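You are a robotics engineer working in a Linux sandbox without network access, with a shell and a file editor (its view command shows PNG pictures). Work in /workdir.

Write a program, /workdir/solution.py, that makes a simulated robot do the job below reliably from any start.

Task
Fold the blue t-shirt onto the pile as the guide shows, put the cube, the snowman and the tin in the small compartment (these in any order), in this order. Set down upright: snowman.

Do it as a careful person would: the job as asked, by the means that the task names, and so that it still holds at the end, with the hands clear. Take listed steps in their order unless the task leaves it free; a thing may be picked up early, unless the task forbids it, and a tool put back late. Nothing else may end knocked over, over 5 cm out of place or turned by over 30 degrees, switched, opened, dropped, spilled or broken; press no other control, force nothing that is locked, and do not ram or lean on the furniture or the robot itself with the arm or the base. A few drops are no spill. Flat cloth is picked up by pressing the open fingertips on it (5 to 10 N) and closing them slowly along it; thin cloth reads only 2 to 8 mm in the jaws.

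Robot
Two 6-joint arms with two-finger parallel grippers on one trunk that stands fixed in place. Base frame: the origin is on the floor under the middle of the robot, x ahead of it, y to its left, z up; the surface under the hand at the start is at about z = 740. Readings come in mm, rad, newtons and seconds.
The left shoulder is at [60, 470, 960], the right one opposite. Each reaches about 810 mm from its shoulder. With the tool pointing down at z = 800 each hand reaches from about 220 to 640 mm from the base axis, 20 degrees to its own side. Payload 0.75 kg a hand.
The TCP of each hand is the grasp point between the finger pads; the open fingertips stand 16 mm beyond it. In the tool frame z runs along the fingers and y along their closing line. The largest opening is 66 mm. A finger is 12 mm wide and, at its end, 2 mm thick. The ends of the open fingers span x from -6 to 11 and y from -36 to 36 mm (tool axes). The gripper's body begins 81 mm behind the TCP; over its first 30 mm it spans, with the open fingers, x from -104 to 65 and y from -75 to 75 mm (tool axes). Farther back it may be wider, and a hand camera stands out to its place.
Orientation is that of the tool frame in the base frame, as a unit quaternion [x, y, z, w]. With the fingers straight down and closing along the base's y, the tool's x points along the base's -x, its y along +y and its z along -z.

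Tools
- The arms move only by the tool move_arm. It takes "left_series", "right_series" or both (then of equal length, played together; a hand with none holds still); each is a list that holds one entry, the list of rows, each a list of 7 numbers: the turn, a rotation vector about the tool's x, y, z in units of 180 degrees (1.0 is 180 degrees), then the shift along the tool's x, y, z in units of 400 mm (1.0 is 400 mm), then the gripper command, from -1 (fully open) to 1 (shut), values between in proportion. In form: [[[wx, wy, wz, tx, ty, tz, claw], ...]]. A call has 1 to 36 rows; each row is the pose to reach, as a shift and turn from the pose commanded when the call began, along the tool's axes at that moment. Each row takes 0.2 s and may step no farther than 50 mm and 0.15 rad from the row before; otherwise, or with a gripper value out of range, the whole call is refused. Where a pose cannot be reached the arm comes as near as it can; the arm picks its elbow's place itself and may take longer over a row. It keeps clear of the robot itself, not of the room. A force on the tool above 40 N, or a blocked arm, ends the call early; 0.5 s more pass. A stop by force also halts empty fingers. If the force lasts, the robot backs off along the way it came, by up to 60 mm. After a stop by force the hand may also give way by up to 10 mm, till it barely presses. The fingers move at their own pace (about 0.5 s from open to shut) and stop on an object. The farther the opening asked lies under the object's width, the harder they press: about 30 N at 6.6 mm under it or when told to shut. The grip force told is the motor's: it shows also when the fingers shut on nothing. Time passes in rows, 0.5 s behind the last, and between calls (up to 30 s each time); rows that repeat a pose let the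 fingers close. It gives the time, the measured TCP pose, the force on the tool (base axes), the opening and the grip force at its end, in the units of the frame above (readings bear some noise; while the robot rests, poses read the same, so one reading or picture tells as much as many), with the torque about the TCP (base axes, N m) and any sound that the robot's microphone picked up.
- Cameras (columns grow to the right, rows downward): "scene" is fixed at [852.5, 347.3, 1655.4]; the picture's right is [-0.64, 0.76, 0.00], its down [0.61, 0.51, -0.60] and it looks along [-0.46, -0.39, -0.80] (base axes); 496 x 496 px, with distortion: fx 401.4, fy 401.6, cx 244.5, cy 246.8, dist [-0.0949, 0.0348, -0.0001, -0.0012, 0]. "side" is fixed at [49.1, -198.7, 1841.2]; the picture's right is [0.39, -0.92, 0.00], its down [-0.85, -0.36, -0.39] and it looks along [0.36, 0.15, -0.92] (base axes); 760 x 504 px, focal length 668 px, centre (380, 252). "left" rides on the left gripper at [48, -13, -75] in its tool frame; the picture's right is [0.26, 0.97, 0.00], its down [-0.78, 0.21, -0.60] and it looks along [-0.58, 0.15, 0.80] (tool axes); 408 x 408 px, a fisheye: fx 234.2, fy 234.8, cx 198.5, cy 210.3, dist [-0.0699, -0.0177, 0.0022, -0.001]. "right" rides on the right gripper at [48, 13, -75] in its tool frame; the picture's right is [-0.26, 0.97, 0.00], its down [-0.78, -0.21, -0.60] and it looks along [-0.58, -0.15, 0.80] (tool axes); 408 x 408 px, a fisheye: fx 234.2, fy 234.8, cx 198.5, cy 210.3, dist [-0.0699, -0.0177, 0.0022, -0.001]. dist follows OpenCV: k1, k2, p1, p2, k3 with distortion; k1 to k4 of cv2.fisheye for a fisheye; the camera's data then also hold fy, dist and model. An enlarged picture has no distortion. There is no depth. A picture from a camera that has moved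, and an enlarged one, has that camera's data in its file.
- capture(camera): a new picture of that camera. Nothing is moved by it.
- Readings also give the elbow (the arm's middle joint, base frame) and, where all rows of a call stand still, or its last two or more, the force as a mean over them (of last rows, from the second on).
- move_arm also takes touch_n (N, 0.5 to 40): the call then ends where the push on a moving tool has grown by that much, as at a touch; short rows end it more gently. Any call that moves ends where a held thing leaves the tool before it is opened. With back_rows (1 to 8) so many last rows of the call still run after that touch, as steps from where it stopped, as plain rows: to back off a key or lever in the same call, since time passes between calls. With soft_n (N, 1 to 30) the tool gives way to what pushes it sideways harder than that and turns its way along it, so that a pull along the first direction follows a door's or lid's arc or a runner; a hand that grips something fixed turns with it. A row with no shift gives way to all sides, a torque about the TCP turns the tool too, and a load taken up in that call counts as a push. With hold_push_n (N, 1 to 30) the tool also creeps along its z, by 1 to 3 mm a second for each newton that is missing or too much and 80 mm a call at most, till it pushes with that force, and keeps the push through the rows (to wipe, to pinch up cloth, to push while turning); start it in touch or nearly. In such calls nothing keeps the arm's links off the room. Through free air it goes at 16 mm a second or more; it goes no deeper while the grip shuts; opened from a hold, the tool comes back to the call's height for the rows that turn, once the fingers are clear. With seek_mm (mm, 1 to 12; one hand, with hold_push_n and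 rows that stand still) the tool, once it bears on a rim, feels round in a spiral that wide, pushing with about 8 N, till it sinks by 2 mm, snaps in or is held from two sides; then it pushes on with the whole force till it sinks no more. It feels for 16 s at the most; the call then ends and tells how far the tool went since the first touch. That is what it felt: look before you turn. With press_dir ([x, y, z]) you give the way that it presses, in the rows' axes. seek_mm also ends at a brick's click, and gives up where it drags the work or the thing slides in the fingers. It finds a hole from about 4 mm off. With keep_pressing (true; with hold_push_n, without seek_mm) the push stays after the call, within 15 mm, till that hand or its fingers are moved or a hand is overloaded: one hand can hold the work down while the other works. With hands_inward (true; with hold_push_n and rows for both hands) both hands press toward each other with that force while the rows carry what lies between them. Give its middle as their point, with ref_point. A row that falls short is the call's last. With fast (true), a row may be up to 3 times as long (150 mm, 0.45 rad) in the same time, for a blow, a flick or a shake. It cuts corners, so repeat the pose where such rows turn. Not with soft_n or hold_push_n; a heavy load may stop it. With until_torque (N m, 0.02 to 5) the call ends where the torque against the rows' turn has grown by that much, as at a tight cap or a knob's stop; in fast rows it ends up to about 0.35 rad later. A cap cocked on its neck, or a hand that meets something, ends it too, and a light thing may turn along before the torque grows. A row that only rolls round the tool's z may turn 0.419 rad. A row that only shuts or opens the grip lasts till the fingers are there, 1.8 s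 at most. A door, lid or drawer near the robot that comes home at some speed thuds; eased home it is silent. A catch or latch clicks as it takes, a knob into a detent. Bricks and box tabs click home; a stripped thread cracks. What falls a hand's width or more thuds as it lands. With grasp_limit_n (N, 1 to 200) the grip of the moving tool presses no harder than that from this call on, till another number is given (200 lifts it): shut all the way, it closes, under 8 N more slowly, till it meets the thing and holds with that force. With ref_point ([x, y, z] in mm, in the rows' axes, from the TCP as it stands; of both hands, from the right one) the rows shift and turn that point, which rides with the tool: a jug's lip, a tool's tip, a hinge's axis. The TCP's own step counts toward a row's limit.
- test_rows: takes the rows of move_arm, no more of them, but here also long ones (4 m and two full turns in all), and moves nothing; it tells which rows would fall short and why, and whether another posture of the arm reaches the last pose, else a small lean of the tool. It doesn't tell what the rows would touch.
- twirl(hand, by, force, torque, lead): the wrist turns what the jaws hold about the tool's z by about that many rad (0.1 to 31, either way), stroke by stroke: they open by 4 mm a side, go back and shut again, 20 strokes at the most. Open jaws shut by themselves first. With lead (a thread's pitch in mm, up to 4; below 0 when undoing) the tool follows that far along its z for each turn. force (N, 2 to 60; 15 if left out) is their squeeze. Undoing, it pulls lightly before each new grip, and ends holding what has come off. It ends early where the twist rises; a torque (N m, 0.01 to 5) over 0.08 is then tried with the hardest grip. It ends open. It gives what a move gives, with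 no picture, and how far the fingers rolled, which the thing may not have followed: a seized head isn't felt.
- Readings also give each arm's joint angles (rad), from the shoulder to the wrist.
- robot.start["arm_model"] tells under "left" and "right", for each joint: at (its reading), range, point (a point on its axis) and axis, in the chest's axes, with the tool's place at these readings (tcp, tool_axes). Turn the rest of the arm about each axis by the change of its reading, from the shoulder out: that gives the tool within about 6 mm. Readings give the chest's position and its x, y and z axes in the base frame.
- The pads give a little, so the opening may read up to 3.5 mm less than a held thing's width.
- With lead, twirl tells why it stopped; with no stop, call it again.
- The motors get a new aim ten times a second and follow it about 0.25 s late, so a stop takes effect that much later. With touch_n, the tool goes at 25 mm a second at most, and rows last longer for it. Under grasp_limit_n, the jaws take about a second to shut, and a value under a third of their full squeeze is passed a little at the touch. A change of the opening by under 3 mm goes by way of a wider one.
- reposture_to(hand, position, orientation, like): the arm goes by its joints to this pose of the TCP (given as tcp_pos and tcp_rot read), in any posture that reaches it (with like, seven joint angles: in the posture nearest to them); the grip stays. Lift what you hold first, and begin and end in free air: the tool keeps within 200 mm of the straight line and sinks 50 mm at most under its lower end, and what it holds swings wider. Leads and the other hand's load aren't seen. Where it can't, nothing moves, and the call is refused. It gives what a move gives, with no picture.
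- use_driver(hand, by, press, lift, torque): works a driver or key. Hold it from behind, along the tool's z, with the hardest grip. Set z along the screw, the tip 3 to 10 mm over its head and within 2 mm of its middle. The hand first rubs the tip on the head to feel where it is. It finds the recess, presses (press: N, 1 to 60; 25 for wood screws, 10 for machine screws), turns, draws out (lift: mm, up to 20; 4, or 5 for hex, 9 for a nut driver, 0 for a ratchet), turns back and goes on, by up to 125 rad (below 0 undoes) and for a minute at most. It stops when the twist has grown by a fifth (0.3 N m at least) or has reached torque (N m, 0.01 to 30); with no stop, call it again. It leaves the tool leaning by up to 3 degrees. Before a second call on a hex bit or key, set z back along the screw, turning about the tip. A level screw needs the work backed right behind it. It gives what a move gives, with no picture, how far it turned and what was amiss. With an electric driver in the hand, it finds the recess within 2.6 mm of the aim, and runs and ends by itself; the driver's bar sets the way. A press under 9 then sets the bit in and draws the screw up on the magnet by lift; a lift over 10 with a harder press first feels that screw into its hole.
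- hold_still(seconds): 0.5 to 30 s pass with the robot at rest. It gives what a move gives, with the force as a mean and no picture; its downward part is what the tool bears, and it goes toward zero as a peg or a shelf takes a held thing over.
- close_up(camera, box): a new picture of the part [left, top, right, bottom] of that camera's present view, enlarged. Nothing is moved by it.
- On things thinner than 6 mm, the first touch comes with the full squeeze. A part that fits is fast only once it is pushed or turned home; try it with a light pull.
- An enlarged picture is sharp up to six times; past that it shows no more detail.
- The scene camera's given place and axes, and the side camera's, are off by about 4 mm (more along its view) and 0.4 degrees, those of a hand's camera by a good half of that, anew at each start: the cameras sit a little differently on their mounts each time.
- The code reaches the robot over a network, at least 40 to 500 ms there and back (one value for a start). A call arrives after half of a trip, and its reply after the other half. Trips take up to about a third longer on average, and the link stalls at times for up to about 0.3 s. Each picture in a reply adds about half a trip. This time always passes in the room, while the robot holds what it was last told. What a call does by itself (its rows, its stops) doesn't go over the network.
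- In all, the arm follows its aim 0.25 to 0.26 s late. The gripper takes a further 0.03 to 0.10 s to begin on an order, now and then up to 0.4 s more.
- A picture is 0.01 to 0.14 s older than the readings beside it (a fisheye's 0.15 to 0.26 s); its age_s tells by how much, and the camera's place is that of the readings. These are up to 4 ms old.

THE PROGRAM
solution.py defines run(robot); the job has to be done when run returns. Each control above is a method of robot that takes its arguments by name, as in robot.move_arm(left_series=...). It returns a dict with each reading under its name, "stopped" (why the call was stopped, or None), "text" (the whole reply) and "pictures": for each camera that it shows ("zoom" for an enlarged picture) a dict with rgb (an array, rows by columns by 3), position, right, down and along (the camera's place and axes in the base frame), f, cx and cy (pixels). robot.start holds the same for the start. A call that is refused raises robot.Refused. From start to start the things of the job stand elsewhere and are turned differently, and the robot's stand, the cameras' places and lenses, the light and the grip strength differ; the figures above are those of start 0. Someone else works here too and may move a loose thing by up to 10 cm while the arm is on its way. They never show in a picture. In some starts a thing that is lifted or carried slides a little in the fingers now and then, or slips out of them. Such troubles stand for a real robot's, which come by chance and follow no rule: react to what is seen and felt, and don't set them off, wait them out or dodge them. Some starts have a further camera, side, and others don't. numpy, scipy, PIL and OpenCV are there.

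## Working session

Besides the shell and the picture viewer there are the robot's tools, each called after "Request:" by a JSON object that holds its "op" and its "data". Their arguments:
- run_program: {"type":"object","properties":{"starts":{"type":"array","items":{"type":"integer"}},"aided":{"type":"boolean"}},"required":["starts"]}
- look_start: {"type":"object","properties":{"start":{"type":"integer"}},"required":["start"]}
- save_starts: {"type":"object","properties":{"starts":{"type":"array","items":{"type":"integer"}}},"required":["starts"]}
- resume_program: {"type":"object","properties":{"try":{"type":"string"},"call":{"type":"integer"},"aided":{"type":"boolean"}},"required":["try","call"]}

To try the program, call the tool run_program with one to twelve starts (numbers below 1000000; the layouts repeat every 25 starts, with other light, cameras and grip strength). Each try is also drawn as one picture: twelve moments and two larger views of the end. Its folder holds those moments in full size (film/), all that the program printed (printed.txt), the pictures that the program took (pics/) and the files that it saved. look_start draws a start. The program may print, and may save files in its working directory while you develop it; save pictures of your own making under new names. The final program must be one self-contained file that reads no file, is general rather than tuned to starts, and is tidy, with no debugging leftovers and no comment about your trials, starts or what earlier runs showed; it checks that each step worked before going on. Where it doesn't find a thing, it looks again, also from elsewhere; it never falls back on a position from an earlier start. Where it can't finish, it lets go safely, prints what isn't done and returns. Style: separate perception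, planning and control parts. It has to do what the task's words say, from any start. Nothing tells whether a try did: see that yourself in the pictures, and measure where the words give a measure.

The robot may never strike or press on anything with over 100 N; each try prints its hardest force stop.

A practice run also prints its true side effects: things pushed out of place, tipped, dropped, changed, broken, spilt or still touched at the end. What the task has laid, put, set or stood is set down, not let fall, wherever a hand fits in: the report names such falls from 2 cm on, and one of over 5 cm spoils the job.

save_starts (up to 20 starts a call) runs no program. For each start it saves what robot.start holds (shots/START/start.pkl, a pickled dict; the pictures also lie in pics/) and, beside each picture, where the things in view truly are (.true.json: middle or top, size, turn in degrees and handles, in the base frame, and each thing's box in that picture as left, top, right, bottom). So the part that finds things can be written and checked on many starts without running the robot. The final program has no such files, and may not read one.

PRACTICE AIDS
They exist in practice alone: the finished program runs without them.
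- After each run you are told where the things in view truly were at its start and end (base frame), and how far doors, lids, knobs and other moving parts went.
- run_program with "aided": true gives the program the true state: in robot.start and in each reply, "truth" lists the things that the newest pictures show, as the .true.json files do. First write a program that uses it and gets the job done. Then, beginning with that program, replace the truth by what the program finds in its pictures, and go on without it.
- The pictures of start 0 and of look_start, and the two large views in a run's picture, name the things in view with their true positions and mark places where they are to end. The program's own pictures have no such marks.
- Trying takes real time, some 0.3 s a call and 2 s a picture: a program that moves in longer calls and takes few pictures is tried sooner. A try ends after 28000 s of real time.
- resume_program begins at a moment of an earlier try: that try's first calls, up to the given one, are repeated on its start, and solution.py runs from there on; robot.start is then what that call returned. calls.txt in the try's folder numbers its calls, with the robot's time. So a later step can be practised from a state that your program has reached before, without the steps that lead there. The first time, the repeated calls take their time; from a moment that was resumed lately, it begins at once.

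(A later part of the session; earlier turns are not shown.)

```bash
cd /workdir; for s in 100 101 102 104 107 108 110 111 112 116 118 123; do echo "=== $s"; grep -E "!!|Error|Trouble|pile[01]|variant|trailing|^hem|lay_by|bring_to|stretch|fold$|smooth" runs/018_start$s/log.txt | cut -c1-190; done
```

```text
=== 100
carry variant 1
[134 t=184.8 real=240] fold
[140 t=189.2 real=248] lay_by_sleeves
trailing [357, -38] True
[159 t=229.9 real=516] stretch 344
hem ([528, 13, 180, 252, 208], [4392, 4344], np.False_)
[167 t=238.5 real=570] lay_by_shoulders
[177 t=255.2 real=649] stretch 311
hem ([277, 6, 0, 256, 343], [4463, 4477], np.False_)
pile0 look 29 blue [-11, 0, -2, 184, 184] top 818.0 corners [[65, 83], [-81, 94], [-98, -71], [48, -87]] neck [71, -6]
smooth mode 0
pile1 look 30 blue [-11, 0, -2, 185, 187] top 812.0 corners [[68, 84], [-81, 94], [-98, -71], [49, -93]] neck [73, -6]
=== 101
carry variant 2
[167 t=230.3 real=304] fold
[173 t=234.8 real=312] lay_by_sleeves
trailing [379, -6] False
trailing [373, 17] False
trailing [400, -7] True
[202 t=314.2 real=938] stretch 347
hem ([508, -1, 178, 255, 205], [3809, 4091], np.False_)
[210 t=322.9 real=1003] lay_by_shoulders
[220 t=340.4 real=1097] stretch 314
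hem ([264, 5, 358, 256, 340], [4499, 4408], np.False_)
pile0 look 36 blue [-8, -1, -2, 184, 190] top 818.0 corners [[70, 78], [-72, 96], [-100, -77], [56, -84]] neck [70, -22]
smooth mode 1
pile1 look 37 blue [-8, 3, 0, 186, 204] top 819.0 corners [[67, 92], [-73, 99], [-98, -75], [48, -98]] neck [73, -15]
!! pick_up: Trouble('the fingers missed the snowman')
=== 102
carry variant 0
!! park: Trouble('there is no free place for the cube')
!! park: Trouble('there is no free place for the tin')
!! park: Trouble('there is no free place for the tin')
[167 t=230.4 real=295] fold
[173 t=235.1 real=303] lay_by_sleeves
trailing [420, -1] False
trailing [411, 5] False
trailing [444, -11] False
trailing [369, -60] True
[206 t=321.5 real=987] stretch 309
hem ([562, -64, 160, 253, 265], [1882, 4124], np.False_)
[214 t=331.6 real=1051] lay_by_sleeves
trailing [431, 31] True
[234 t=370.4 real=1366] stretch 348
hem ([559, 42, 186, 251, 224], [2445, 2397], np.False_)
[242 t=379.5 real=1427] lay_by_shoulders
[252 t=397.1 real=1507] stretch 315
hem ([299, 4, 357, 255, 339], [4260, 4244], np.False_)
!! see_packet: Trouble("the t-shirt does not lie folded to the pile's size")
[307 t=477.6 real=1825] fold
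[313 t=482.6 real=1834] lay_by_sleeves
!! drag_out: Trouble('the blue t-shirt is not in sight')
[331 t=514.9 real=2035] lay_by_sleeves
trailing [451, -40] False
trailing [416, -40] False
trailing [421, -70] True
[356 t=583.2 real=2393] stretch 286
hem False
[364 t=592.1 real=2428] lay_by_sleeves
trailing [370, -34] True
[380 t=629.0 real=2598] stretch 299
hem ([550, -3, 182, 251, 204], [2538, 3779], np.False_)
[388 t=637.7 real=2632] lay_by_shoulders
[398 t=655.3 real=2678] stretch 311
hem ([296, 5, 0, 257, 336], [4487, 4083], np.True_)
[406 t=664.4 real=2703] lay_by_sleeves
trailing [379, -23] True
trailing [468, -11] False
trailing [431, -21] False
trailing [480, -13] False
trailing [425, -9] False
[452 t=778.0 real=3280] stretch 324
hem False
[460 t=792.6 real=3328] lay_by_sleeves
trailing [473, 50] False
trailing [397, 38] False
trailing [410, 49] False
trailing [485, 30] False
[497 t=883.3 real=3784] stretch 347
hem False
[505 t=892.7 real=3813] lay_by_sleeves
!! drag_out: RuntimeError('too many rounds')
!! lay_by_sleeves: RuntimeError('too many troubles')
!! fold: RuntimeError('too many troubles')
    if S.get('tops',0)>S.get('most_tops',14): raise RuntimeError('too many rounds')
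RuntimeError: too many rounds
  File "solution.py", line 1967, in lay_by_sleeves
    if S['bad']>S.get('most',5) or S.get('tops',0)>S.get('most_tops',13): raise RuntimeError('too many troubles')
RuntimeError: too many troubles
  File "solution.py", line 1996, in fold
    self.lay_by_sleeves(shirt, flat and shirt.print_shows)
    if S['bad']>S.get('most',5) or S.get('tops',0)>S.get('most_tops',13): raise RuntimeError('too many troubles')
RuntimeError: too many troubles
    if S['bad']>S.get('most',5) or S.get('tops',0)>S.get('most_tops',13): raise RuntimeError('too many troubles')
RuntimeError: too many troubles
=== 104
carry variant 2
[146 t=203.3 real=263] fold
[152 t=207.7 real=271] lay_by_sleeves
trailing [402, -45] True
[170 t=243.9 real=507] stretch 333
hem ([546, -1, 177, 253, 204], [3959, 4083], np.False_)
[178 t=252.7 real=561] lay_by_shoulders
[187 t=267.4 real=648] stretch 311
hem ([285, 3, 358, 257, 342], [4811, 3912], np.False_)
!! see_packet: Trouble("the t-shirt does not lie folded to the pile's size")
[241 t=344.0 real=1027] fold
[247 t=348.5 real=1035] lay_by_sleeves
!! drag_out: Trouble('the blue t-shirt is not in sight')
[265 t=380.9 real=1388] lay_by_sleeves
!! drag_out: Trouble('the blue t-shirt is not in sight')
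[282 t=412.1 real=1700] lay_by_sleeves
trailing [501, -7] False
trailing [456, 3] False
trailing [531, -28] False
trailing [418, 5] False
[318 t=500.3 real=2287] stretch 346
hem ([433, 121, 255, 197, 332], [21, 0], np.False_)
[326 t=509.9 real=2330] lay_by_sleeves
trailing [482, -19] False
trailing [476, -23] False
trailing [464, -8] False
trailing [474, -29] False
[358 t=594.6 real=2767] stretch 311
[366 t=604.1 real=2805] lay_by_sleeves
trailing [459, 7] False
trailing [438, 12] False
trailing [464, 20] False
trailing [426, -21] False
[402 t=686.9 real=3272] stretch 345
hem ([560, -33, 176, 253, 229], [1113, 2563], np.False_)
[410 t=696.2 real=3312] lay_by_sleeves
trailing [397, -3] False
trailing [521, 17] False
trailing [466, 0] False
trailing [481, 26] False
[446 t=784.5 real=3809] stretch 347
hem False
[454 t=794.2 real=3843] lay_by_sleeves
trailing [480, 62] False
trailing [451, 67] False
trailing [443, 43] True
[485 t=866.5 real=4117] stretch 371
hem False
[493 t=875.4 real=4143] lay_by_sleeves
!! drag_out: RuntimeError('too many rounds')
!! lay_by_sleeves: RuntimeError('too many troubles')
!! fold: RuntimeError('too many troubles')
    if S.get('tops',0)>S.get('most_tops',14): raise RuntimeError('too many rounds')
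RuntimeError: too many rounds
  File "solution.py", line 1967, in lay_by_sleeves
    if S['bad']>S.get('most',5) or S.get('tops',0)>S.get('most_tops',13): raise RuntimeError('too many troubles')
RuntimeError: too many troubles
  File "solution.py", line 1996, in fold
    self.lay_by_sleeves(shirt, flat and shirt.print_shows)
    if S['bad']>S.get('most',5) or S.get('tops',0)>S.get('most_tops',13): raise RuntimeError('too many troubles')
RuntimeError: too many troubles
    if S['bad']>S.get('most',5) or S.get('tops',0)>S.get('most_tops',13): raise RuntimeError('too many troubles')
RuntimeError: too many troubles
=== 107
carry variant 2
[167 t=258.8 real=346] fold
[173 t=264.1 real=355] lay_by_sleeves
trailing [487, -14] True
[191 t=306.9 real=657] stretch 336
hem ([562, 9, 179, 255, 211], [3956, 3329], np.False_)
[199 t=317.0 real=730] lay_by_shoulders
[208 t=333.3 real=810] stretch 314
hem ([299, 9, 359, 254, 342], [4636, 4566], np.False_)
pile0 look 36 blue [0, 7, 5, 191, 207] top 819.0 corners [[92, 78], [-41, 109], [-89, -55], [65, -93]] neck [76, -7]
smooth mode 1
pile1 look 37 blue [2, 11, 0, 182, 204] top 812.0 corners [[87, 96], [-50, 104], [-84, -57], [68, -96]] neck [79, 2]
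=== 108
carry variant 0
[164 t=236.0 real=300] fold
[170 t=240.7 real=308] lay_by_sleeves
trailing [463, -32] True
[189 t=284.6 real=604] stretch 336
hem ([583, 6, 182, 253, 206], [3383, 4985], np.False_)
[197 t=294.1 real=668] lay_by_shoulders
[206 t=308.8 real=740] stretch 310
hem ([329, 10, -1, 257, 333], [4528, 4124], np.False_)
!! play: Halted('left hand out of reach, approached as far as the arm can: row 29 (row 29: joint 2 at its end (1 is at the shoulder); short by 3.0 mm and 0.017 rad)')
!! play: Halted('stopped in row 14 (right hand): the arm was blocked; the commanded pose is now the measured one')
=== 110
carry variant 2
[149 t=199.8 real=270] fold
[155 t=204.3 real=279] lay_by_sleeves
trailing [399, 0] False
trailing [406, -28] False
trailing [388, 2] False
trailing [446, -16] False
[192 t=292.6 real=982] stretch 360
[200 t=301.7 real=1041] lay_by_sleeves
trailing [415, 26] False
trailing [405, 17] False
trailing [370, 0] False
trailing [409, 10] False
[236 t=383.0 real=1818] stretch 358
hem ([522, -14, 189, 232, 228], [346, 4552], np.False_)
[244 t=392.6 real=1864] lay_by_sleeves
trailing [402, 9] False
trailing [351, -1] False
trailing [459, -1] False
trailing [375, 11] False
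[281 t=479.9 real=2370] stretch 360
hem False
[289 t=493.9 real=2425] lay_by_sleeves
trailing [505, -14] False
trailing [389, 22] True
[314 t=545.2 real=2665] stretch 358
hem ([504, 22, 185, 248, 206], [2706, 3610], np.False_)
[322 t=554.1 real=2700] lay_by_shoulders
[332 t=571.5 real=2746] stretch 313
hem ([267, 8, 356, 252, 338], [4740, 4375], np.False_)
pile0 look 47 blue [6, -1, -1, 183, 176] top 818.0 corners [[87, 74], [-69, 83], [-76, -81], [82, -70]] neck [92, -10]
smooth mode 0
pile1 look 48 blue [6, -1, -2, 181, 179] top 814.0 corners [[86, 77], [-71, 83], [-76, -81], [83, -76]] neck [93, -8]
=== 111
carry variant 0
[177 t=279.6 real=339] fold
[183 t=284.9 real=349] lay_by_sleeves
trailing [397, 2] False
trailing [383, 10] False
trailing [473, 19] False
trailing [362, -10] True
[219 t=380.8 real=1038] stretch 335
hem ([511, -1, 174, 254, 203], [4215, 4078], np.False_)
[227 t=390.8 real=1112] lay_by_shoulders
[237 t=410.6 real=1215] stretch 314
hem ([277, 3, 1, 252, 340], [4394, 4417], np.False_)
!! see_packet: Trouble("the t-shirt does not lie folded to the pile's size")
[296 t=506.1 real=1674] fold
[302 t=511.6 real=1683] lay_by_sleeves
!! drag_out: Trouble('the blue t-shirt is not in sight')
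[320 t=546.0 real=1882] lay_by_sleeves
!! drag_out: Trouble('the blue t-shirt is not in sight')
[338 t=580.9 real=2090] lay_by_sleeves
trailing [419, -92] True
[354 t=624.7 real=2299] stretch 299
hem False
[362 t=634.4 real=2340] lay_by_sleeves
trailing [414, -22] False
trailing [339, -87] True
[386 t=701.2 real=2638] stretch 324
hem False
[394 t=710.5 real=2669] lay_by_sleeves
trailing [360, -87] True
[412 t=752.0 real=2823] stretch 321
hem False
[420 t=761.2 real=2859] lay_by_sleeves
trailing [367, 23] False
trailing [504, 10] False
trailing [405, 33] False
trailing [541, 20] False
[461 t=862.8 real=3328] stretch 395
[469 t=872.9 real=3394] lay_by_sleeves
!! drag_out: Trouble('the blue t-shirt is not in sight')
!! lay_by_sleeves: RuntimeError('too many troubles')
!! fold: RuntimeError('too many troubles')
    raise Trouble("the blue t-shirt is not in sight")
<run_path>.Trouble: the blue t-shirt is not in sight
  File "solution.py", line 1967, in lay_by_sleeves
    if S['bad']>S.get('most',5) or S.get('tops',0)>S.get('most_tops',13): raise RuntimeError('too many troubles')
RuntimeError: too many troubles
  File "solution.py", line 1996, in fold
    self.lay_by_sleeves(shirt, flat and shirt.print_shows)
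    if S['bad']>S.get('most',5) or S.get('tops',0)>S.get('most_tops',13): raise RuntimeError('too many troubles')
RuntimeError: too many troubles
    if S['bad']>S.get('most',5) or S.get('tops',0)>S.get('most_tops',13): raise RuntimeError('too many troubles')
RuntimeError: too many troubles
=== 112
carry variant 1
[149 t=214.8 real=287] fold
[155 t=219.6 real=295] lay_by_sleeves
trailing [451, -11] True
[174 t=264.1 real=598] stretch 346
hem ([572, -1, 179, 252, 209], [3875, 4111], np.False_)
[182 t=273.9 real=672] lay_by_shoulders
[191 t=290.8 real=764] stretch 310
hem ([321, 9, 359, 256, 334], [4668, 4572], np.False_)
!! play: Halted('left hand out of reach, approached as far as the arm can: row 29 (row 29: joint 2 at its end (1 is at the shoulder); short by 6.0 mm and 0.035 rad)')
!! play: Halted("left hand out of reach, approached as far as the arm can: row 1 (row 1: the arm can't take that pose from this posture; short by 0.0 mm and 0.087 rad)")
=== 116
carry variant 2
[165 t=243.3 real=315] fold
[171 t=248.4 real=324] lay_by_sleeves
trailing [426, 22] False
trailing [387, 12] False
trailing [385, -32] True
[197 t=323.2 real=922] stretch 312
[205 t=332.3 real=988] lay_by_sleeves
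trailing [371, 50] True
[227 t=374.3 real=1381] stretch 382
hem ([537, 36, 184, 251, 235], [2429, 2566], np.False_)
[235 t=383.9 real=1452] lay_by_shoulders
[245 t=402.0 real=1548] stretch 313
hem ([310, -57, 10, 257, 309], [4785, 1694], np.False_)
[253 t=411.0 real=1605] lay_by_sleeves
trailing [403, 68] False
trailing [377, 69] False
trailing [399, 56] False
trailing [365, 68] False
[292 t=498.9 real=2150] stretch 394
hem False
[300 t=508.5 real=2187] lay_by_sleeves
!! play: Halted('stopped in row 9 (right hand): the force on the tool passed its limit at 40 N (the readings are from after the stop); the commanded pose is now the measured one')
hem False
[313 t=526.6 real=2216] lay_by_sleeves
trailing [416, 67] False
trailing [400, 73] False
trailing [424, 59] False
trailing [388, 86] False
[352 t=617.2 real=2648] stretch 381
hem False
[360 t=631.4 real=2701] lay_by_sleeves
trailing [408, 68] False
trailing [397, 68] False
trailing [419, 48] False
trailing [377, 72] False
[398 t=719.5 real=3093] stretch 372
hem False
[406 t=729.0 real=3134] lay_by_sleeves
trailing [441, 58] False
trailing [396, 62] True
[435 t=793.6 real=3422] stretch 395
hem False
[443 t=802.7 real=3454] lay_by_sleeves
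!! play: Halted('stopped in row 7 (right hand): the force on the tool passed its limit at 40 N (the readings are from after the stop); the commanded pose is now the measured one')
!! fold: Trouble('the t-shirt does not come to lie flat')
[464 t=833.7 real=3486] fold
hem False
[470 t=838.7 real=3494] lay_by_sleeves
!! play: Halted('stopped in row 8 (right hand): the force on the tool passed its limit at 40 N (the readings are from after the stop); the commanded pose is now the measured one')
hem False
[483 t=856.6 real=3517] lay_by_sleeves
!! play: Halted('stopped in row 7 (right hand): the force on the tool passed its limit at 40 N (the readings are from after the stop); the commanded pose is now the measured one')
hem False
[496 t=874.3 real=3539] lay_by_sleeves
!! play: Halted('stopped in row 6 (right hand): the force on the tool passed its limit at 40 N (the readings are from after the stop); the commanded pose is now the measured one')
!! pinch: RuntimeError('too many troubles')
!! lay_by_sleeves: RuntimeError('too many troubles')
!! fold: RuntimeError('too many troubles')
    if S['bad']>S.get('most',5) or S.get('tops',0)>S.get('most_tops',13): raise RuntimeError('too many troubles')
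RuntimeError: too many troubles
  File "solution.py", line 1959, in lay_by_sleeves
    if S['bad']>S.get('most',5) or S.get('tops',0)>S.get('most_tops',13): raise RuntimeError('too many troubles')
RuntimeError: too many troubles
  File "solution.py", line 1996, in fold
    self.lay_by_sleeves(shirt, flat and shirt.print_shows)
    if S['bad']>S.get('most',5) or S.get('tops',0)>S.get('most_tops',13): raise RuntimeError('too many troubles')
RuntimeError: too many troubles
    if S['bad']>S.get('most',5) or S.get('tops',0)>S.get('most_tops',13): raise RuntimeError('too many troubles')
RuntimeError: too many troubles
=== 118
carry variant 1
[162 t=236.2 real=300] fold
[168 t=240.9 real=308] lay_by_sleeves
trailing [393, 2] False
trailing [372, 13] False
trailing [409, 15] False
trailing [363, 15] False
[206 t=334.4 real=1032] stretch 370
hem ([528, -50, 170, 252, 238], [3124, 2812], np.False_)
[214 t=343.7 real=1092] lay_by_sleeves
trailing [351, -7] False
trailing [461, -3] False
trailing [355, -6] False
trailing [393, 3] False
[248 t=430.5 real=1852] stretch 323
[256 t=444.7 real=1934] lay_by_sleeves
trailing [432, 17] False
trailing [394, 22] False
trailing [473, -7] False
trailing [373, 3] False
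[292 t=533.0 real=2431] stretch 345
hem False
[300 t=547.0 real=2483] lay_by_sleeves
trailing [340, -7] False
trailing [397, -32] True
[324 t=599.3 real=2715] stretch 334
hem ([503, -7, 177, 250, 198], [2278, 4251], np.False_)
[332 t=612.7 real=2767] lay_by_shoulders
[342 t=630.0 real=2819] stretch 313
hem ([281, -9, 0, 248, 324], [4143, 3612], np.False_)
!! play: Halted('the right hand lost its hold')
[380 t=684.0 real=2970] fold
hem False
[386 t=688.8 real=2977] lay_by_sleeves
trailing [404, 11] False
trailing [399, 16] False
trailing [394, 10] False
trailing [412, 1] False
[422 t=771.4 real=3378] stretch 346
hem False
[430 t=785.4 real=3430] lay_by_sleeves
trailing [435, 24] False
trailing [423, 35] False
trailing [470, 27] False
trailing [401, 49] False
[468 t=878.0 real=3919] stretch 358
hem ([400, -126, 99, 239, 328], [0, 0], np.False_)
[476 t=892.0 real=3978] lay_by_sleeves
trailing [445, 46] False
trailing [417, 54] False
trailing [442, 37] False
trailing [399, 53] False
[517 t=980.0 real=4285] stretch 394
[525 t=989.4 real=4315] lay_by_sleeves
trailing [435, 52] False
trailing [349, 44] False
trailing [385, 37] False
trailing [356, -9] True
[560 t=1076.5 real=4669] stretch 323
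hem ([390, -98, 114, 235, 283], [0, 267], np.True_)
[568 t=1085.7 real=4698] lay_by_sleeves
trailing [396, 49] False
trailing [355, -11] True
[593 t=1143.4 real=4986] stretch 357
hem False
[601 t=1156.8 real=5026] lay_by_sleeves
trailing [397, 60] False
trailing [400, 62] False
trailing [412, 47] False
trailing [383, 21] False
[639 t=1251.4 real=5425] stretch 357
[647 t=1260.9 real=5458] lay_by_sleeves
!! drag_out: RuntimeError('too many rounds')
!! lay_by_sleeves: RuntimeError('too many troubles')
!! fold: RuntimeError('too many troubles')
    if S.get('tops',0)>S.get('most_tops',14): raise RuntimeError('too many rounds')
RuntimeError: too many rounds
  File "solution.py", line 1967, in lay_by_sleeves
    if S['bad']>S.get('most',5) or S.get('tops',0)>S.get('most_tops',13): raise RuntimeError('too many troubles')
RuntimeError: too many troubles
  File "solution.py", line 1996, in fold
    self.lay_by_sleeves(shirt, flat and shirt.print_shows)
    if S['bad']>S.get('most',5) or S.get('tops',0)>S.get('most_tops',13): raise RuntimeError('too many troubles')
RuntimeError: too many troubles
    if S['bad']>S.get('most',5) or S.get('tops',0)>S.get('most_tops',13): raise RuntimeError('too many troubles')
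RuntimeError: too many troubles
=== 123
carry variant 0
[165 t=222.1 real=286] fold
[171 t=226.9 real=294] lay_by_sleeves
trailing [427, -6] False
trailing [378, -38] True
[193 t=281.2 real=735] stretch 322
hem ([566, -38, 165, 253, 264], [2426, 3967], np.True_)
[201 t=290.4 real=789] lay_by_sleeves
trailing [485, 58] False
trailing [409, 52] True
[227 t=352.6 real=1404] stretch 359
hem ([549, 45, 185, 253, 226], [2558, 2747], np.False_)
[235 t=361.7 real=1478] lay_by_shoulders
[245 t=378.6 real=1558] stretch 313
hem ([284, -11, 359, 258, 337], [3944, 4545], np.False_)
!! see_packet: Trouble("the t-shirt does not lie folded to the pile's size")
[300 t=455.6 real=1923] fold
[306 t=460.8 real=1932] lay_by_sleeves
!! drag_out: Trouble('the blue t-shirt is not in sight')
[324 t=494.4 real=2156] bring_to_middle
[336 t=519.5 real=2313] lay_by_sleeves
!! drag_out: Trouble('the blue t-shirt is not in sight')
[353 t=550.7 real=2474] lay_by_sleeves
trailing [427, -58] False
trailing [439, -59] False
trailing [434, -30] False
trailing [414, -68] False
[384 t=628.7 real=2883] stretch 281
[392 t=638.4 real=2922] lay_by_sleeves
trailing [411, -29] False
trailing [474, -33] False
trailing [459, -18] False
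trailing [398, -36] False
[422 t=723.8 real=3363] stretch 287
[430 t=733.4 real=3401] lay_by_sleeves
trailing [472, -8] False
trailing [407, -15] True
[452 t=785.9 real=3668] stretch 323
hem False
[460 t=795.3 real=3711] lay_by_sleeves
!! drag_out: RuntimeError('too many rounds')
!! lay_by_sleeves: RuntimeError('too many troubles')
!! fold: RuntimeError('too many troubles')
    if S.get('tops',0)>S.get('most_tops',14): raise RuntimeError('too many rounds')
RuntimeError: too many rounds
  File "solution.py", line 1967, in lay_by_sleeves
    if S['bad']>S.get('most',5) or S.get('tops',0)>S.get('most_tops',13): raise RuntimeError('too many troubles')
RuntimeError: too many troubles
  File "solution.py", line 1996, in fold
    self.lay_by_sleeves(shirt, flat and shirt.print_shows)
    if S['bad']>S.get('most',5) or S.get('tops',0)>S.get('most_tops',13): raise RuntimeError('too many troubles')
RuntimeError: too many troubles
    if S['bad']>S.get('most',5) or S.get('tops',0)>S.get('most_tops',13): raise RuntimeError('too many troubles')
RuntimeError: too many troubles
```

```bash
cd /workdir && cat src/c_cloth.py src/f_hands.py
```

```text
# ======================================================================================================================
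# Perception: cloth
# ======================================================================================================================

def colour_masks(picture):
    """Channels that tell how far each pixel is the blue shirt, the pile's top, and the robot."""
    tint = tints(picture.rgb, 0.8)
    red, yellow = np.moveaxis(tint[..., :2] - picture.wood, -1, 0)
    bare = (np.abs(red) < 0.08) & (np.abs(yellow) < 0.1)
    light = tint[..., 2] - np.percentile(tint[bare, 2] if bare.sum() > 500 else tint[..., 2], 75)
    cool = red < -0.3
    blue = cool & (yellow < 0.46 * red)
    dark = (light < -1.1) & ~cool & (red < 0.55)
    return np.dstack([blue, cool & ~blue, dark]).astype(np.uint8) * 255


def largest(mask):
    count, labels, stats, _ = cv2.connectedComponentsWithStats(mask.astype(np.uint8))
    return labels == 1 + stats[1:, cv2.CC_STAT_AREA].argmax() if count > 1 else mask


def footprint(grid, views, z, channel=0):
    """Where every view that sees the level z shows this colour."""
    shown, denied = np.zeros(grid.shape, bool), np.zeros(grid.shape, bool)
    points = grid.points(z)
    for picture in [picture for view in views for picture in view]:
        masks, seen = picture.sample(points, colour_masks(picture))
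        inside = masks[..., channel] > 127
        shown |= seen & inside
        denied |= seen & ~inside & ~grow(masks[..., 2] > 127, 2)
    return shown & ~denied


def filled(mask):
    contours, _ = cv2.findContours(mask.astype(np.uint8), cv2.RETR_EXTERNAL, cv2.CHAIN_APPROX_NONE)
    return cv2.drawContours(np.zeros(mask.shape, np.uint8), contours, -1, 1, -1) > 0


class Shape:
    """An outline on the table, as the points inside it, one to the square millimetre, in a frame of its own."""

    def __init__(self, points, frame):
        self.points = points
        self.set_frame(frame)

    def set_frame(self, frame):
        self.frame = frame
        self.u, self.v = frame.local(self.points).T

    def along(self, v):
        """The least and the greatest u on the line v; not numbers where it misses the shape."""
        u = self.u[np.abs(self.v - v) < 1.5]
        return np.array([u.min(), u.max()] if len(u) > 8 else [np.nan, np.nan])

    def across(self, u):
        v = self.v[np.abs(self.u - u) < 1.5]
        return np.array([v.min(), v.max()] if len(v) > 8 else [np.nan, np.nan])

    def centre_on_sides(self, first, last):
        """Lays the u axis midway between the sides, as they run between two values of u. Gives their distance."""
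        stations = np.linspace(first, last, 12)
        sides = np.array([self.across(u) for u in stations])
        known = ~np.isnan(sides[:, 0])
        if known.sum() < 4:
            return 0.0
        slope, offset = np.polyfit(stations[known], sides[known].mean(1), 1)
        self.set_frame(Frame(self.frame.world(0, offset), self.frame.angle + np.degrees(np.arctan(slope))))
        return float(np.median(np.diff(sides[known])))


class Shirt(Shape):
    """The blue shirt. Where its hem shows, `width` is the hem's and the frame runs from its middle into the body."""

    def __init__(self, grid, views, z=TABLE + 4):
        blue = largest(footprint(grid, views, z))
        whole = grow(grow(filled(blue), -2), 2)
        if whole.sum() < 4000:
            raise Trouble("the blue t-shirt is not in sight")
        points = grid.where(whole)
        super().__init__(points, Frame(points.mean(0), 0))
        contours, _ = cv2.findContours(whole.astype(np.uint8), cv2.RETR_EXTERNAL, cv2.CHAIN_APPROX_NONE)
        self.outline = grid.xy(max(contours, key=len)[:, 0])
        self.print_shows = (whole & ~blue).sum() > 250
        self.width = self.length = None

    def square_end(self, widths, angles, depth=70.0):
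        """Looks for an end of the outline that is square and of a width in this range, and sets the frame there."""
        sparse, best = self.points[::7], (0.965, None)
        for angle in angles:
            u, v = Frame((0, 0), angle).local(sparse).T
            end = np.partition(u, 40)[40]
            band = v[(u > end + 10) & (u < end + depth)]
            low, high = np.percentile(band, [2, 98]) @ np.array([[98, -2], [-2, 98]]) / 96
            fill = 7 * (u < end + depth).sum() / ((high - low) * depth)
            if widths[0] < high - low < widths[1] and fill > best[0]:
                best = fill, Frame(Frame((0, 0), angle).world(end, (low + high) / 2), angle)
        if best[1] is not None:
            self.set_frame(best[1])
            self.length = self.u[np.abs(self.v) < 60].max()
            self.width = self.centre_on_sides(15, 170 if self.length > 290 else depth + 10)
            self.set_frame(Frame(self.frame.world(np.nanmedian([self.along(v)[0] for v in range(-60, 61, 20)]), 0),
                                 self.frame.angle))
            self.length = self.u[np.abs(self.v) < 60].max()
        return best[1] is not None

    def cuffs(self):
        """The sleeves' ends that lie flat in the outline, each as its corner at the underarm and its other corner."""
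        line = sum(np.roll(self.outline, shift, 0) for shift in range(-2, 3)) / 5
        run = np.r_[0, np.cumsum(np.linalg.norm(np.diff(line, axis=0), axis=1))]
        line = np.array([np.interp(np.arange(0, run[-1]), run, column) for column in line.T]).T
        chords = np.roll(line, -13, 0) - line
        headings = np.degrees(np.arctan2(chords[:, 1], chords[:, 0]))
        bends = wrap(headings - np.roll(headings, 13))
        bends *= np.sign(bends.sum())
        peaks = np.max([np.roll(bends, shift) for shift in range(-14, 15)], 0)
        corners, cuffs = np.flatnonzero((bends > 38) & (bends >= peaks)), []
        for a, b in zip(corners, np.roll(corners, -1)):
            chord = line[b] - line[a]
            if 42 < norm(chord) < 86 and (b - a) % len(line) < 1.14 * norm(chord):
                flares = np.array([line[a] - line[a - 60], line[(b + 60) % len(line)] - line[b]]) @ unit(chord)
                if flares.min() < 30 and np.ptp(flares) > 6:
                    cuffs.append((line[a], line[b]) if flares[0] > flares[1] else (line[b], line[a]))
        return cuffs

    def sleeve(self, side):
        """The points, as u and v, of what lies beyond the body on its left (1) or right (-1) side."""
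        beyond = (side * self.v > self.width / 2 + 10) & (self.u > 60)
        return np.c_[self.u[beyond], self.v[beyond]]

    def sleeve_step(self, side):
        """With the shoulders folded down over the body: how far a sleeve's underside sticks out past its top edge,
        and how far from the body that begins."""
        outs = np.arange(7, 62, 2.0)
        tops = np.array([self.along(side * (self.width / 2 + out))[0] for out in outs])
        outs, tops = outs[~np.isnan(tops)], tops[~np.isnan(tops)]
        if len(tops) < 15:
            return np.inf, 0.0
        rise = np.maximum.accumulate(tops) - tops
        return rise.max(), outs[tops[:rise.argmax() + 1].argmax()]

    def sleeve_is_rolled(self, side):
        step, start = self.sleeve_step(side)
        return (step > 2.5 and start < 20) or not np.ptp(self.along(side * (self.width / 2 + 15))) > 42

    def tips(self):
        """The corners that stick out of the outline, the farthest first, each with the way into the cloth."""
        sparse = self.points[::3]
        hull = cv2.convexHull(sparse.astype(np.float32))[:, 0]
        tips = []
        for point in hull[np.argsort(-np.linalg.norm(hull - sparse.mean(0), axis=1))]:
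            if all(norm(point - other) > 55 for other, _ in tips):
                tips.append((point, self.inward(point)))
        return tips

    def inward(self, point):
        return unit(self.points[np.linalg.norm(self.points - point, axis=1) < 35].mean(0) - point)

def pinch(rig, grips, hover=25.0, tries=1):
    """Takes hold of cloth: the open fingertips press on it and close slowly. A hand that gets none bites deeper."""
    if any(grip.rotation is None for grip in grips.values()):
        orient_grips(rig.arms, grips, rig.guide)
    rig.travel(**{hand: Step(at(grip.point, grip.z + hover + 45), grip.rotation, grip.opening)
                  for hand, grip in grips.items()})
    rig.move(**{hand: Step(at(grip.point, grip.z + hover), speed=150) for hand, grip in grips.items()})
    rig.trim(*grips)
    steps = {}
    for hand, grip in grips.items():
        low = grip.z + 8 * abs(grip.rotation[2, 0])
        steps[hand] = [Step(at(grip.point, low + grip.opening / 2 * abs(grip.rotation[2, 1])), speed=80),
                       Step(press=PINCH_PRESS, seconds=0.4),
                       Step(at(grip.end + 4 * unit(grip.end - grip.point), low), None, 0, PINCH_PRESS, seconds=1.0)]
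    rig.move(False, **steps)
    for hand in grips:
        arm = rig.arms[hand]
        arm.trim, arm.least_gap = np.zeros(6), CLOTH_GAP if arm.gap > CLOTH_GAP else None
    empty = {hand: grip.deeper() for hand, grip in grips.items() if not rig.arms[hand].least_gap}
    if empty:
        let_go(rig, {hand: 45 * UP for hand in empty})
        if tries == 1:
            raise Trouble("the fingers got no cloth")
        pinch(rig, empty, hover, tries - 1)


def let_go(rig, shifts, opening=30.0):
    """Opens hands and takes each away by its shift."""
    steps = {}
    for hand, shift in shifts.items():
        arm = rig.arms[hand]
        position, arm.least_gap = arm.position + shift, None
        steps[hand] = [Step(opening=opening, seconds=0.4),
                       Step(position, eased(arm.chain, position, arm.rotation), speed=150)]
    rig.move(**steps)


def lay_off(rig, onward, opening):
    """Lets go of laid cloth: one finger stays while the other opens the way `onward`, so the edge can unroll there."""
    steps = {}
    for hand, way in onward.items():
        arm = rig.arms[hand]
        free, arm.least_gap = arm.position + at(way * opening / 2, 2), None
        steps[hand] = [Step(position, eased(arm.chain, position, arm.rotation), opening, speed=120, seconds=0.6)
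                       for position in (free, free + at(way * 5, 55))]
    rig.move(**steps)


def draw_out(rig, outward, opening, back):
    """Lets go of cloth that lies on a slanting finger, and draws that finger out from under it."""
    steps = {}
    for hand, way in outward.items():
        arm = rig.arms[hand]
        rise, arm.least_gap = opening / 2 * abs(arm.rotation[2, 1]), None
        places = [arm.position + at(way * out, rise + up) for out, up in ((0.4 * opening, 0), (back, 6), (back + 12, 60))]
        steps[hand] = [Step(position, eased(arm.chain, position, arm.rotation), opening, speed=110, seconds=0.6)
                       for position in places]
    rig.move(**steps)


def stretch(rig, most, pull=8.0):
    """Draws the hands apart till the cloth between them holds them back. Gives the span at which it is just taut."""
    left, right = rig.arms["left"], rig.arms["right"]
    while True:
        between = left.position - right.position
        lag = norm(between) - norm(left.pose()[0] - right.pose()[0])
        if lag > pull or norm(between) > most:
            return norm(between) - lag - 6
        rig.move(**{hand: Step(rig.arms[hand].position + SIDE[hand] * 6 * unit(between)) for hand in HANDS})


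def abreast(rig, stations, span):
    """Ways for both hands, `span` apart along y, whose middle passes these points."""
    between = rig.arms["left"].position - rig.arms["right"].position
    return {hand: [(np.add(station, (0, SIDE[hand] * span / 2, 0)),
                    yaw_of(rig.arms[hand].rotation) + wrap(90 - heading(between))) for station in stations]
            for hand in HANDS}


def stand_by(rig, hand):
    """Takes an empty hand up and to its own side."""
    rig.travel(**{hand: Step([330, SIDE[hand] * 380, 1000], tool(-SIDE[hand] * 30, 30), OPEN)})


def slide_hamper(rig, hamper, poses):
    """The right hand takes the hamper by its divider and slides it through poses of x, y and heading."""
    arm, total = rig.arms["right"], poses[-1][2] - hamper.angle
    yaw = min((hamper.angle - 90, hamper.angle + 90),
              key=lambda yaw: max(abs(wrap(yaw - 20)), abs(wrap(yaw - 20) + total)))
    hold = at(hamper.world(Hamper.DIVIDER, 0), TABLE + 11)
    rotation = eased(arm.chain, hold, leaned(arm.chain, hold, tool(yaw)))
    rig.travel(right=Step(hold + 110 * UP, eased(arm.chain, hold + 110 * UP, rotation), 22))
    rig.move(right=Step(hold - 34 * rotation[:, 2], rotation, speed=150))
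    rig.trim("right")
    rig.move(right=[Step(hold, speed=70), Step(opening=0, seconds=0.8)])
    arm.trim = np.zeros(6)
    if not 0.8 < arm.gap < 7 or arm.pose()[0][2] > Hamper.RIM - 5:
        raise Trouble("the fingers missed the hamper's divider")
    arm.least_gap = CLOTH_GAP
    rig.move(right=slide_steps(arm, hamper, poses))
    let_go(rig, dict(right=75 * UP), 20)


def pick_up(rig, plan):
    """The left hand takes a small thing."""
    arm, (position, rotation), width = rig.arms["left"], plan.take, plan.thing.kind.width
    near = position - 52 * rotation[:, 2]
    high = at(near, TABLE + 125)
    rig.travel(left=Step(high, eased(arm.chain, high, rotation), plan.opening))
    rig.move(left=Step(near, rotation, speed=120))
    rig.trim("left")
    rig.move(left=[Step(position, speed=70), Step(opening=width - 8, seconds=0.8), Step(seconds=0.2)])
    arm.trim = np.zeros(6)
    if not width - 5.5 < arm.gap < width + 3:
        let_go(rig, dict(left=near - position + 30 * UP), plan.opening)
        raise Trouble(f"the fingers missed the {plan.thing.kind.name}")
    arm.least_gap = width - 6.5


def set_down(rig, plan):
    """The left hand carries its thing to the planned spot, lowers it onto the floor there and lets go."""
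    arm, (position, rotation) = rig.arms["left"], plan.put
    rig.move(left=plan.carry_steps())
    rig.trim("left")
    rig.move(left=[Step(position + 6 * UP, rotation, speed=70), Step(position - UP, speed=20), Step(seconds=0.2)])
    arm.least_gap, arm.trim = None, np.zeros(6)
    rig.move(left=[Step(opening=plan.release, seconds=0.8), Step(position - 55 * rotation[:, 2], speed=70)])
    let_go(rig, dict(left=50 * UP), plan.release)
```

```bash
cd /workdir && cat src/e_plan1.py; cat dev/sheet.py
```

```text
# ======================================================================================================================
# Planning: the shirt
# ======================================================================================================================

FOLD_LINE = 79.0


def corner_grip(shirt, corner, depth=13.0, opening=36.0, slack=45.0):
    """Closes across a corner of the cloth."""
    inward = shirt.inward(corner)
    return Grip(corner + depth * inward, heading(inward) + 90, opening, slack)


def first_grip(shirt):
    """Where the right hand takes the shirt to hang it: by a cuff on its side, or else by what sticks out most."""
    middle, tips = shirt.points.mean(0), [tip for tip, _ in shirt.tips()]
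    if len(shirt.points) < 48000:
        corner = max(tips, key=lambda tip: norm(tip - middle) - 0.25 * (tip - middle)[1])
    else:
        rightmost = shirt.points[:, 1].min()
        cuffs = [lower for lower, upper in shirt.cuffs() if min(lower[1], upper[1]) < rightmost + 30]
        corner = cuffs[0] if cuffs else min((tip for tip in tips if tip[1] < rightmost + 55),
                                            key=lambda tip: 0.8 * tip[0] + tip[1])
    return corner_grip(shirt, corner, 15.0, 46.0, 30.0)


def trailing_corner(shirt):
    """Of a shirt dragged to the right: the corner to take at its left end, and whether that is a cuff's lower one."""
    tip = shirt.points[shirt.points[:, 1].argmax()]
    for lower, upper in shirt.cuffs():
        if norm(upper - tip) < 20 and lower[0] < upper[0]:
            return lower, True
    return tip, False


def shoulder_grips(shirt):
    """With the shoulders folded down over the body, toward the robot: the sleeves' top edges beside the body."""
    frame, grips = shirt.frame, {}
    for side in (1, -1):
        tucked = shirt.sleeve_step(side)[0] > 1.5
        v = side * (shirt.width / 2 + (12 if tucked else 17))
        slope = np.nan_to_num(shirt.along(v + side * 8)[0] - shirt.along(v - side * 4)[0]) / 12
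        inward = unit(frame.along - side * frame.across * np.clip(slope, -0.3, 0.35))
        grips["left" if side * frame.across[1] > 0 else "right"] = Grip.on_edge(
            frame.world(shirt.along(v)[0], v), inward, 14 if tucked else 17, slack=15)
    return grips


def arc(arm, start, end, height, count=8, twist=0.0):
    """Steps along half an ellipse, on which the hand also turns about the vertical."""
    steps = []
    for share in np.arange(1, count + 1) / count:
        position = start + (end - start) * (1 - np.cos(np.pi * share)) / 2 + UP * height * np.sin(np.pi * share)
        rotation = turn(np.radians(twist * share) * UP) @ arm.rotation
        steps.append(Step(position, eased(arm.chain, position, rotation), speed=150))
    return steps


def cuff_grip(shirt, side):
    """The outermost end of a sleeve of the flat shirt."""
    sleeve = shirt.sleeve(side)
    u = sleeve[(side * sleeve[:, 1]).argmax(), 0] - 16
    edge = shirt.frame.world(u, shirt.across(u)[(1 + side) // 2])
    return Grip.on_edge(edge, -side * shirt.frame.across, 22, slack=10, scoop=22)


def side_fold_steps(arm, frame, grip, side, height):
    """Takes a cuff over the shirt, so that its side follows and comes to lie along the fold line."""
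    reach = side * frame.local(grip.end)[1] - FOLD_LINE
    end = grip.end - side * frame.across * (2 * reach - 4) + 10 * frame.along
    return arc(arm, at(grip.end, TABLE + 3), at(end, TABLE + height), 0.58 * reach)


def collar_grips(shirt):
    """The shoulders to both sides of the collar, once the sides are folded in."""
    frame = shirt.frame
    return {hand: Grip.on_edge(frame.world(shirt.along(SIDE[hand] * 70)[1], SIDE[hand] * 70),
                               direction(frame.angle + 180 + SIDE[hand] * 30), 18, slack=10) for hand in HANDS}


def length_fold_steps(arms, shirt, grips):
    """Takes the shoulders over to the hem, so that the collar lies on top."""
    fold, ways = (shirt.length - 26) / 2, {}
    for hand, grip in grips.items():
        u, v = shirt.frame.local(grip.end)
        end = at(shirt.frame.world(2 * fold - u, v), TABLE + 18)
        ways[hand] = arc(arms[hand], at(grip.end, TABLE + 3), end, 95, 12, -SIDE[hand] * 50)
    return kept_apart(arms, ways)


class Carry:
    """Takes the folded shirt up by its sides at the collar's end, and lays it on the pile from the fold on.

    The packet's frame runs from the collar to the fold, the pile's from its middle to the collar.
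    """

    BITE, SCOOP, STEEP, FOLD_AT, SPREAD = 28.0, 30.0, 75.0, -74.0, 0.0

    def __init__(self, packet):
        self.frame = frame = packet.frame
        self.fold = np.nanmedian([packet.along(v)[1] for v in (-30, 0, 30)])
        u = np.nanmean([packet.along(v)[0] for v in (-64, 64)]) + 26
        self.reach = self.fold - u
        self.grips = {hand: Grip.on_edge(frame.world(u, packet.across(u)[int(hand == "left")]),
                                         -SIDE[hand] * frame.across, self.BITE, 8, slack=0, scoop=self.SCOOP,
                                         yaw=frame.angle) for hand in HANDS}

    def step(self, arm, position, slope, spin):
        """The hand turns with the cloth's slope, and by `spin` about the vertical."""
        side, angle = SIDE[arm.name], self.frame.angle + spin
        slant = np.radians(self.SCOOP + 18 * np.sin(np.radians(slope))) * at(direction(angle + 90 - side * 90), 0)
        return Step(position, eased(arm.chain, position, turn(-slant) @ tool(angle + 0.8 * side * slope)), speed=140)

    def steps(self, arms, pile, floor, level):
        """From a packet that lies on the level `floor` to a pile whose top is at `level`."""
        spin, ways = wrap(pile.angle - self.frame.angle - 180), {}
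        run, rise = self.reach * direction(self.STEEP)
        for hand, grip in self.grips.items():
            arm, way = arms[hand], []
            v = self.frame.local(grip.end)[1]
            for slope in np.linspace(0, self.STEEP, 8)[1:]:
                u, z = np.array([self.reach, self.reach - 2]) * direction(slope)
                wider = SIDE[hand] * self.SPREAD * slope / self.STEEP
                way.append(self.step(arm, at(self.frame.world(self.fold - u, v + wider), floor + 5 + z), slope, 0))
            v, high = v + SIDE[hand] * self.SPREAD, max(floor, level) + rise + 22
            ends = at(self.frame.world(self.fold - run, v), high), at(pile.world(self.FOLD_AT + 8, -v), high)
            for share in np.linspace(0, 1, 6):
                way.append(self.step(arm, ends[0] + share * (ends[1] - ends[0]), self.STEEP, share * spin))
            for slope in np.linspace(self.STEEP, 0, 8):
                u, z = np.array([self.reach, self.reach - 6]) * direction(slope)
                position = at(pile.world(self.FOLD_AT + u - 18 * (slope / self.STEEP) ** 2, -v), level + 8 + z)
                way.append(self.step(arm, position, slope, spin))
            ways[hand] = way
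        return kept_apart(arms, ways)


# ======================================================================================================================
# Planning: the hamper and the small things
# ======================================================================================================================

def slide_steps(arm, hamper, poses):
    """For a hand that holds the hamper's divider: the Steps that take the hamper through poses of x, y and heading."""
    last, steps = np.array([*hamper.origin, hamper.angle]), []
    for pose in np.array(poses, float):
        count = int(max(norm(pose[:2] - last[:2]) / 18, abs(pose[2] - last[2]) / 7)) + 2
        for x, y, angle in np.linspace(last, pose, count + 1)[1:]:
            position = at(Frame((x, y), angle).world(Hamper.DIVIDER, 0), TABLE + 12)
            yaw = yaw_of(arm.rotation) + angle - hamper.angle
            steps.append(Step(position, eased(arm.chain, position, leaned(arm.chain, position, tool(yaw)))))
        last = pose
    return steps


class Obstacles:
    """What stands about on the table, as upright posts in rows of x, y, radius and the height of the top."""

    def __init__(self, guide, things=(), shirt=None, hamper=None):
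        posts = [(*thing.xy, thing.kind.width * (0.68 if thing.kind.square else 0.5), thing.floor + thing.kind.height)
                 for thing in things]
        if shirt is not None:
            posts += [(*point, 4.0, TABLE + 50) for point in shirt.outline[::10]]
        if hamper is not None:
            posts += [(*point, 1.0, Hamper.RIM) for point in hamper.world(*Hamper.rim(12.0)[0].T)]
            posts += [(*hamper.world(Hamper.DIVIDER, v), 1.0, Hamper.RIM) for v in range(-108, 109, 12)]
            posts += [(*hamper.world(Hamper.PILE + 85, v), 6.0, Hamper.PILE_TOP + 30) for v in range(-80, 81, 10)]
        self.guide, self.posts = guide, np.array(posts + [(0.0, 0.0, 0.0, 0.0)])

    def room(self, centres, radii):
        """How far a set of balls stays off the posts, the guide and the table."""
        aside = np.linalg.norm(centres[:, None, :2] - self.posts[:, :2], axis=-1) - self.posts[:, 2]
        above = centres[:, None, 2] - self.posts[:, 3]
        rooms = np.where(above > 0, np.hypot(np.maximum(aside, 0), above), aside) - radii[:, None]
        return min(rooms.min(), self.guide.room(centres, radii), (centres[:, 2] - radii).min() - TABLE + 8)

    def hand_room(self, chain, position, rotation, opening):
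        centres, radii = chain.balls(position, rotation)
        fingers = np.array([(0, side * (opening / 2 + 1 + back / 8), -back) for side in (-1, 1) for back in (3, 20, 40)])
        return self.room(np.r_[position + fingers @ rotation.T, centres[1:]], np.r_[[4.0, 6.0, 9.0] * 2, radii[1:]])

    def highest_between(self, start, end, margin):
        line = np.linspace(start[:2], end[:2], 30)
        aside = np.linalg.norm(line[:, None] - self.posts[:, :2], axis=-1).min(0) - self.posts[:, 2]
        return np.max(self.posts[aside < margin, 3], initial=TABLE)


class Transfer:
    """How a hand takes a thing and sets it down at one of several spots, leaning alike at both so it stays upright.

    A spot is a point on the floor there with the yaws that the hand may have.
    """

    PAST_WAIST = 8.0

    def __init__(self, chain, thing, spots, obstacles):
        self.chain, self.thing, self.obstacles = chain, thing, obstacles
        self.opening, self.release = min(OPEN, thing.kind.width + 26), thing.kind.width + 9
        yaws = thing.angle + np.arange(0, 360, 90 if thing.kind.square else 15)
        plans = []
        for pitch in np.arange(0, 51, 5.0):
            take = min((self.pose(thing.waist, yaw, pitch, self.opening) for yaw in yaws), key=lambda pose: pose[0])
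            puts = [self.pose(spot + thing.kind.waist * UP, yaw, pitch, self.release, self.errand(spot))
                    for spot, choice in spots for yaw in choice]
            put = min(puts, key=lambda pose: pose[0])
            plans.append((take[0] + put[0] + 0.6 * pitch, take[1:], put[1:]))
        self.cost, self.take, self.put = min(plans, key=lambda plan: plan[0])
        self.goal = self.put[0] - self.PAST_WAIST * self.put[1][:, 2] - thing.kind.waist * UP

    def errand(self, spot):
        climb = self.obstacles.highest_between(self.thing.xy, spot, 60) - TABLE
        return 0.02 * norm(spot[:2] - self.thing.xy) + 0.2 * climb

    def pose(self, waist, yaw, pitch, opening, cost=0.0):
        """The cost, the position and the rotation for holding a thing's waist."""
        rotation = tool(yaw, pitch)
        position = waist + self.PAST_WAIST * rotation[:, 2]
        strain = self.chain.strain(np.array([position, position + 70 * UP]), np.array([rotation[:, 2]] * 2)).max()
        roll = abs(wrap(yaw - bearing(self.chain, position)))
        cost += 20 * max(strain + 3, 0) + 0.06 * roll + 3 * max(0, roll - 120)
        if cost < 400:
            cost += 4 * max(9 - self.obstacles.hand_room(self.chain, position, rotation, opening), 0)
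        return cost, position, rotation

    def carry_steps(self):
        """Low over the table and whatever lies between, turning only about the vertical."""
        (start, first), (end, last) = self.take, self.put
        rise = self.obstacles.highest_between(start, end, 60) + 14 - self.thing.floor
        toward = [bearing(self.chain, position) for position in (start, end)]
        yaws = [angle + wrap(yaw_of(rotation) - angle) for angle, rotation in zip(toward, (first, last))]
        steps = []
        for share in np.linspace(0, 1, 9):
            position = at(start + share * (end - start), start[2] + rise)
            rotation = turn(np.radians(share * (yaws[1] - yaws[0])) * UP) @ first
            steps.append(Step(position, eased(self.chain, position, rotation), speed=140))
        return steps


def parking_spots(chain, bare, grid, obstacles, nearest_x):
    """Spots on bare wood at the left, out of the way of the folding."""
    free = grow(bare, -40 / grid.pitch)
    points = table_points((max(nearest_x, 290), 601), (355, 571), 30)
    return [(point, [bearing(chain, point) + twist for twist in (-45, 0, 45)]) for point in points
            if grid.value(free, point) and obstacles.room(point[None] + 12 * UP, np.zeros(1)) > 19
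            and (np.linalg.norm(obstacles.posts[:, :2] - point[:2], axis=1) > 100).all()
            and obstacles.guide.room(point[None], np.zeros(1)) > 80]


def compartment_spot(hamper, kind):
    """The things stand in a row along the small compartment; the fingers close along that row."""
    u, v = {TIN: (0, 62), CUBE: (6, -2), SNOWMAN: (2, -64)}[kind]
    return at(hamper.world(Hamper.COMPARTMENT + u, v), Hamper.FLOOR), [hamper.angle, hamper.angle + 180]


import sys,cv2,numpy as np,os
# usage: sheet.py run cell starts(,) names(,)  -> tmp/m.png ; double views are cut to their right half
run,cell=sys.argv[1],int(sys.argv[2]); rows=[]
for s in sys.argv[3].split(','):
    row=[]
    for n in sys.argv[4].split(','):
        f=f'runs/{run}_start{s}/{n}.jpg'; im=cv2.imread(f) if os.path.exists(f) else np.zeros((9,9,3),np.uint8)
        if im.shape[1]==2*im.shape[0]: im=im[:,im.shape[0]:]
        k=cell/max(im.shape[:2]); im=cv2.resize(im,None,fx=k,fy=k,interpolation=cv2.INTER_AREA if k<1 else cv2.INTER_CUBIC); c=np.zeros((cell,cell,3),np.uint8); c[:im.shape[0],:im.shape[1]]=im[:cell,:cell]
        for col,w in (((0,0,0),3),((0,255,255),1)): cv2.putText(c,f'{s}:{n}',(4,14),0,0.45,col,w)
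        row.append(c)
    rows.append(np.hstack(row))
per=int(sys.argv[5]) if len(sys.argv)>5 else 1
while len(rows)%per: rows.append(rows[0]*0)
cv2.imwrite(sys.argv[6] if len(sys.argv)>6 else 'tmp/m.png',np.vstack([np.hstack(rows[i:i+per]) for i in range(0,len(rows),per)]))
```

```bash
cd /workdir && python3 dev/sheet.py 018 250 100,101,102,104,107,108 top1,drag0,drag1,drag2,drag3,top2,top3 1 tmp/m.png; python3 dev/sheet.py 018 250 110,111,112,116,118,123 top1,drag0,drag1,drag2,drag3,top2,top3 1 tmp/m2.png
```

```text
(no output)
```

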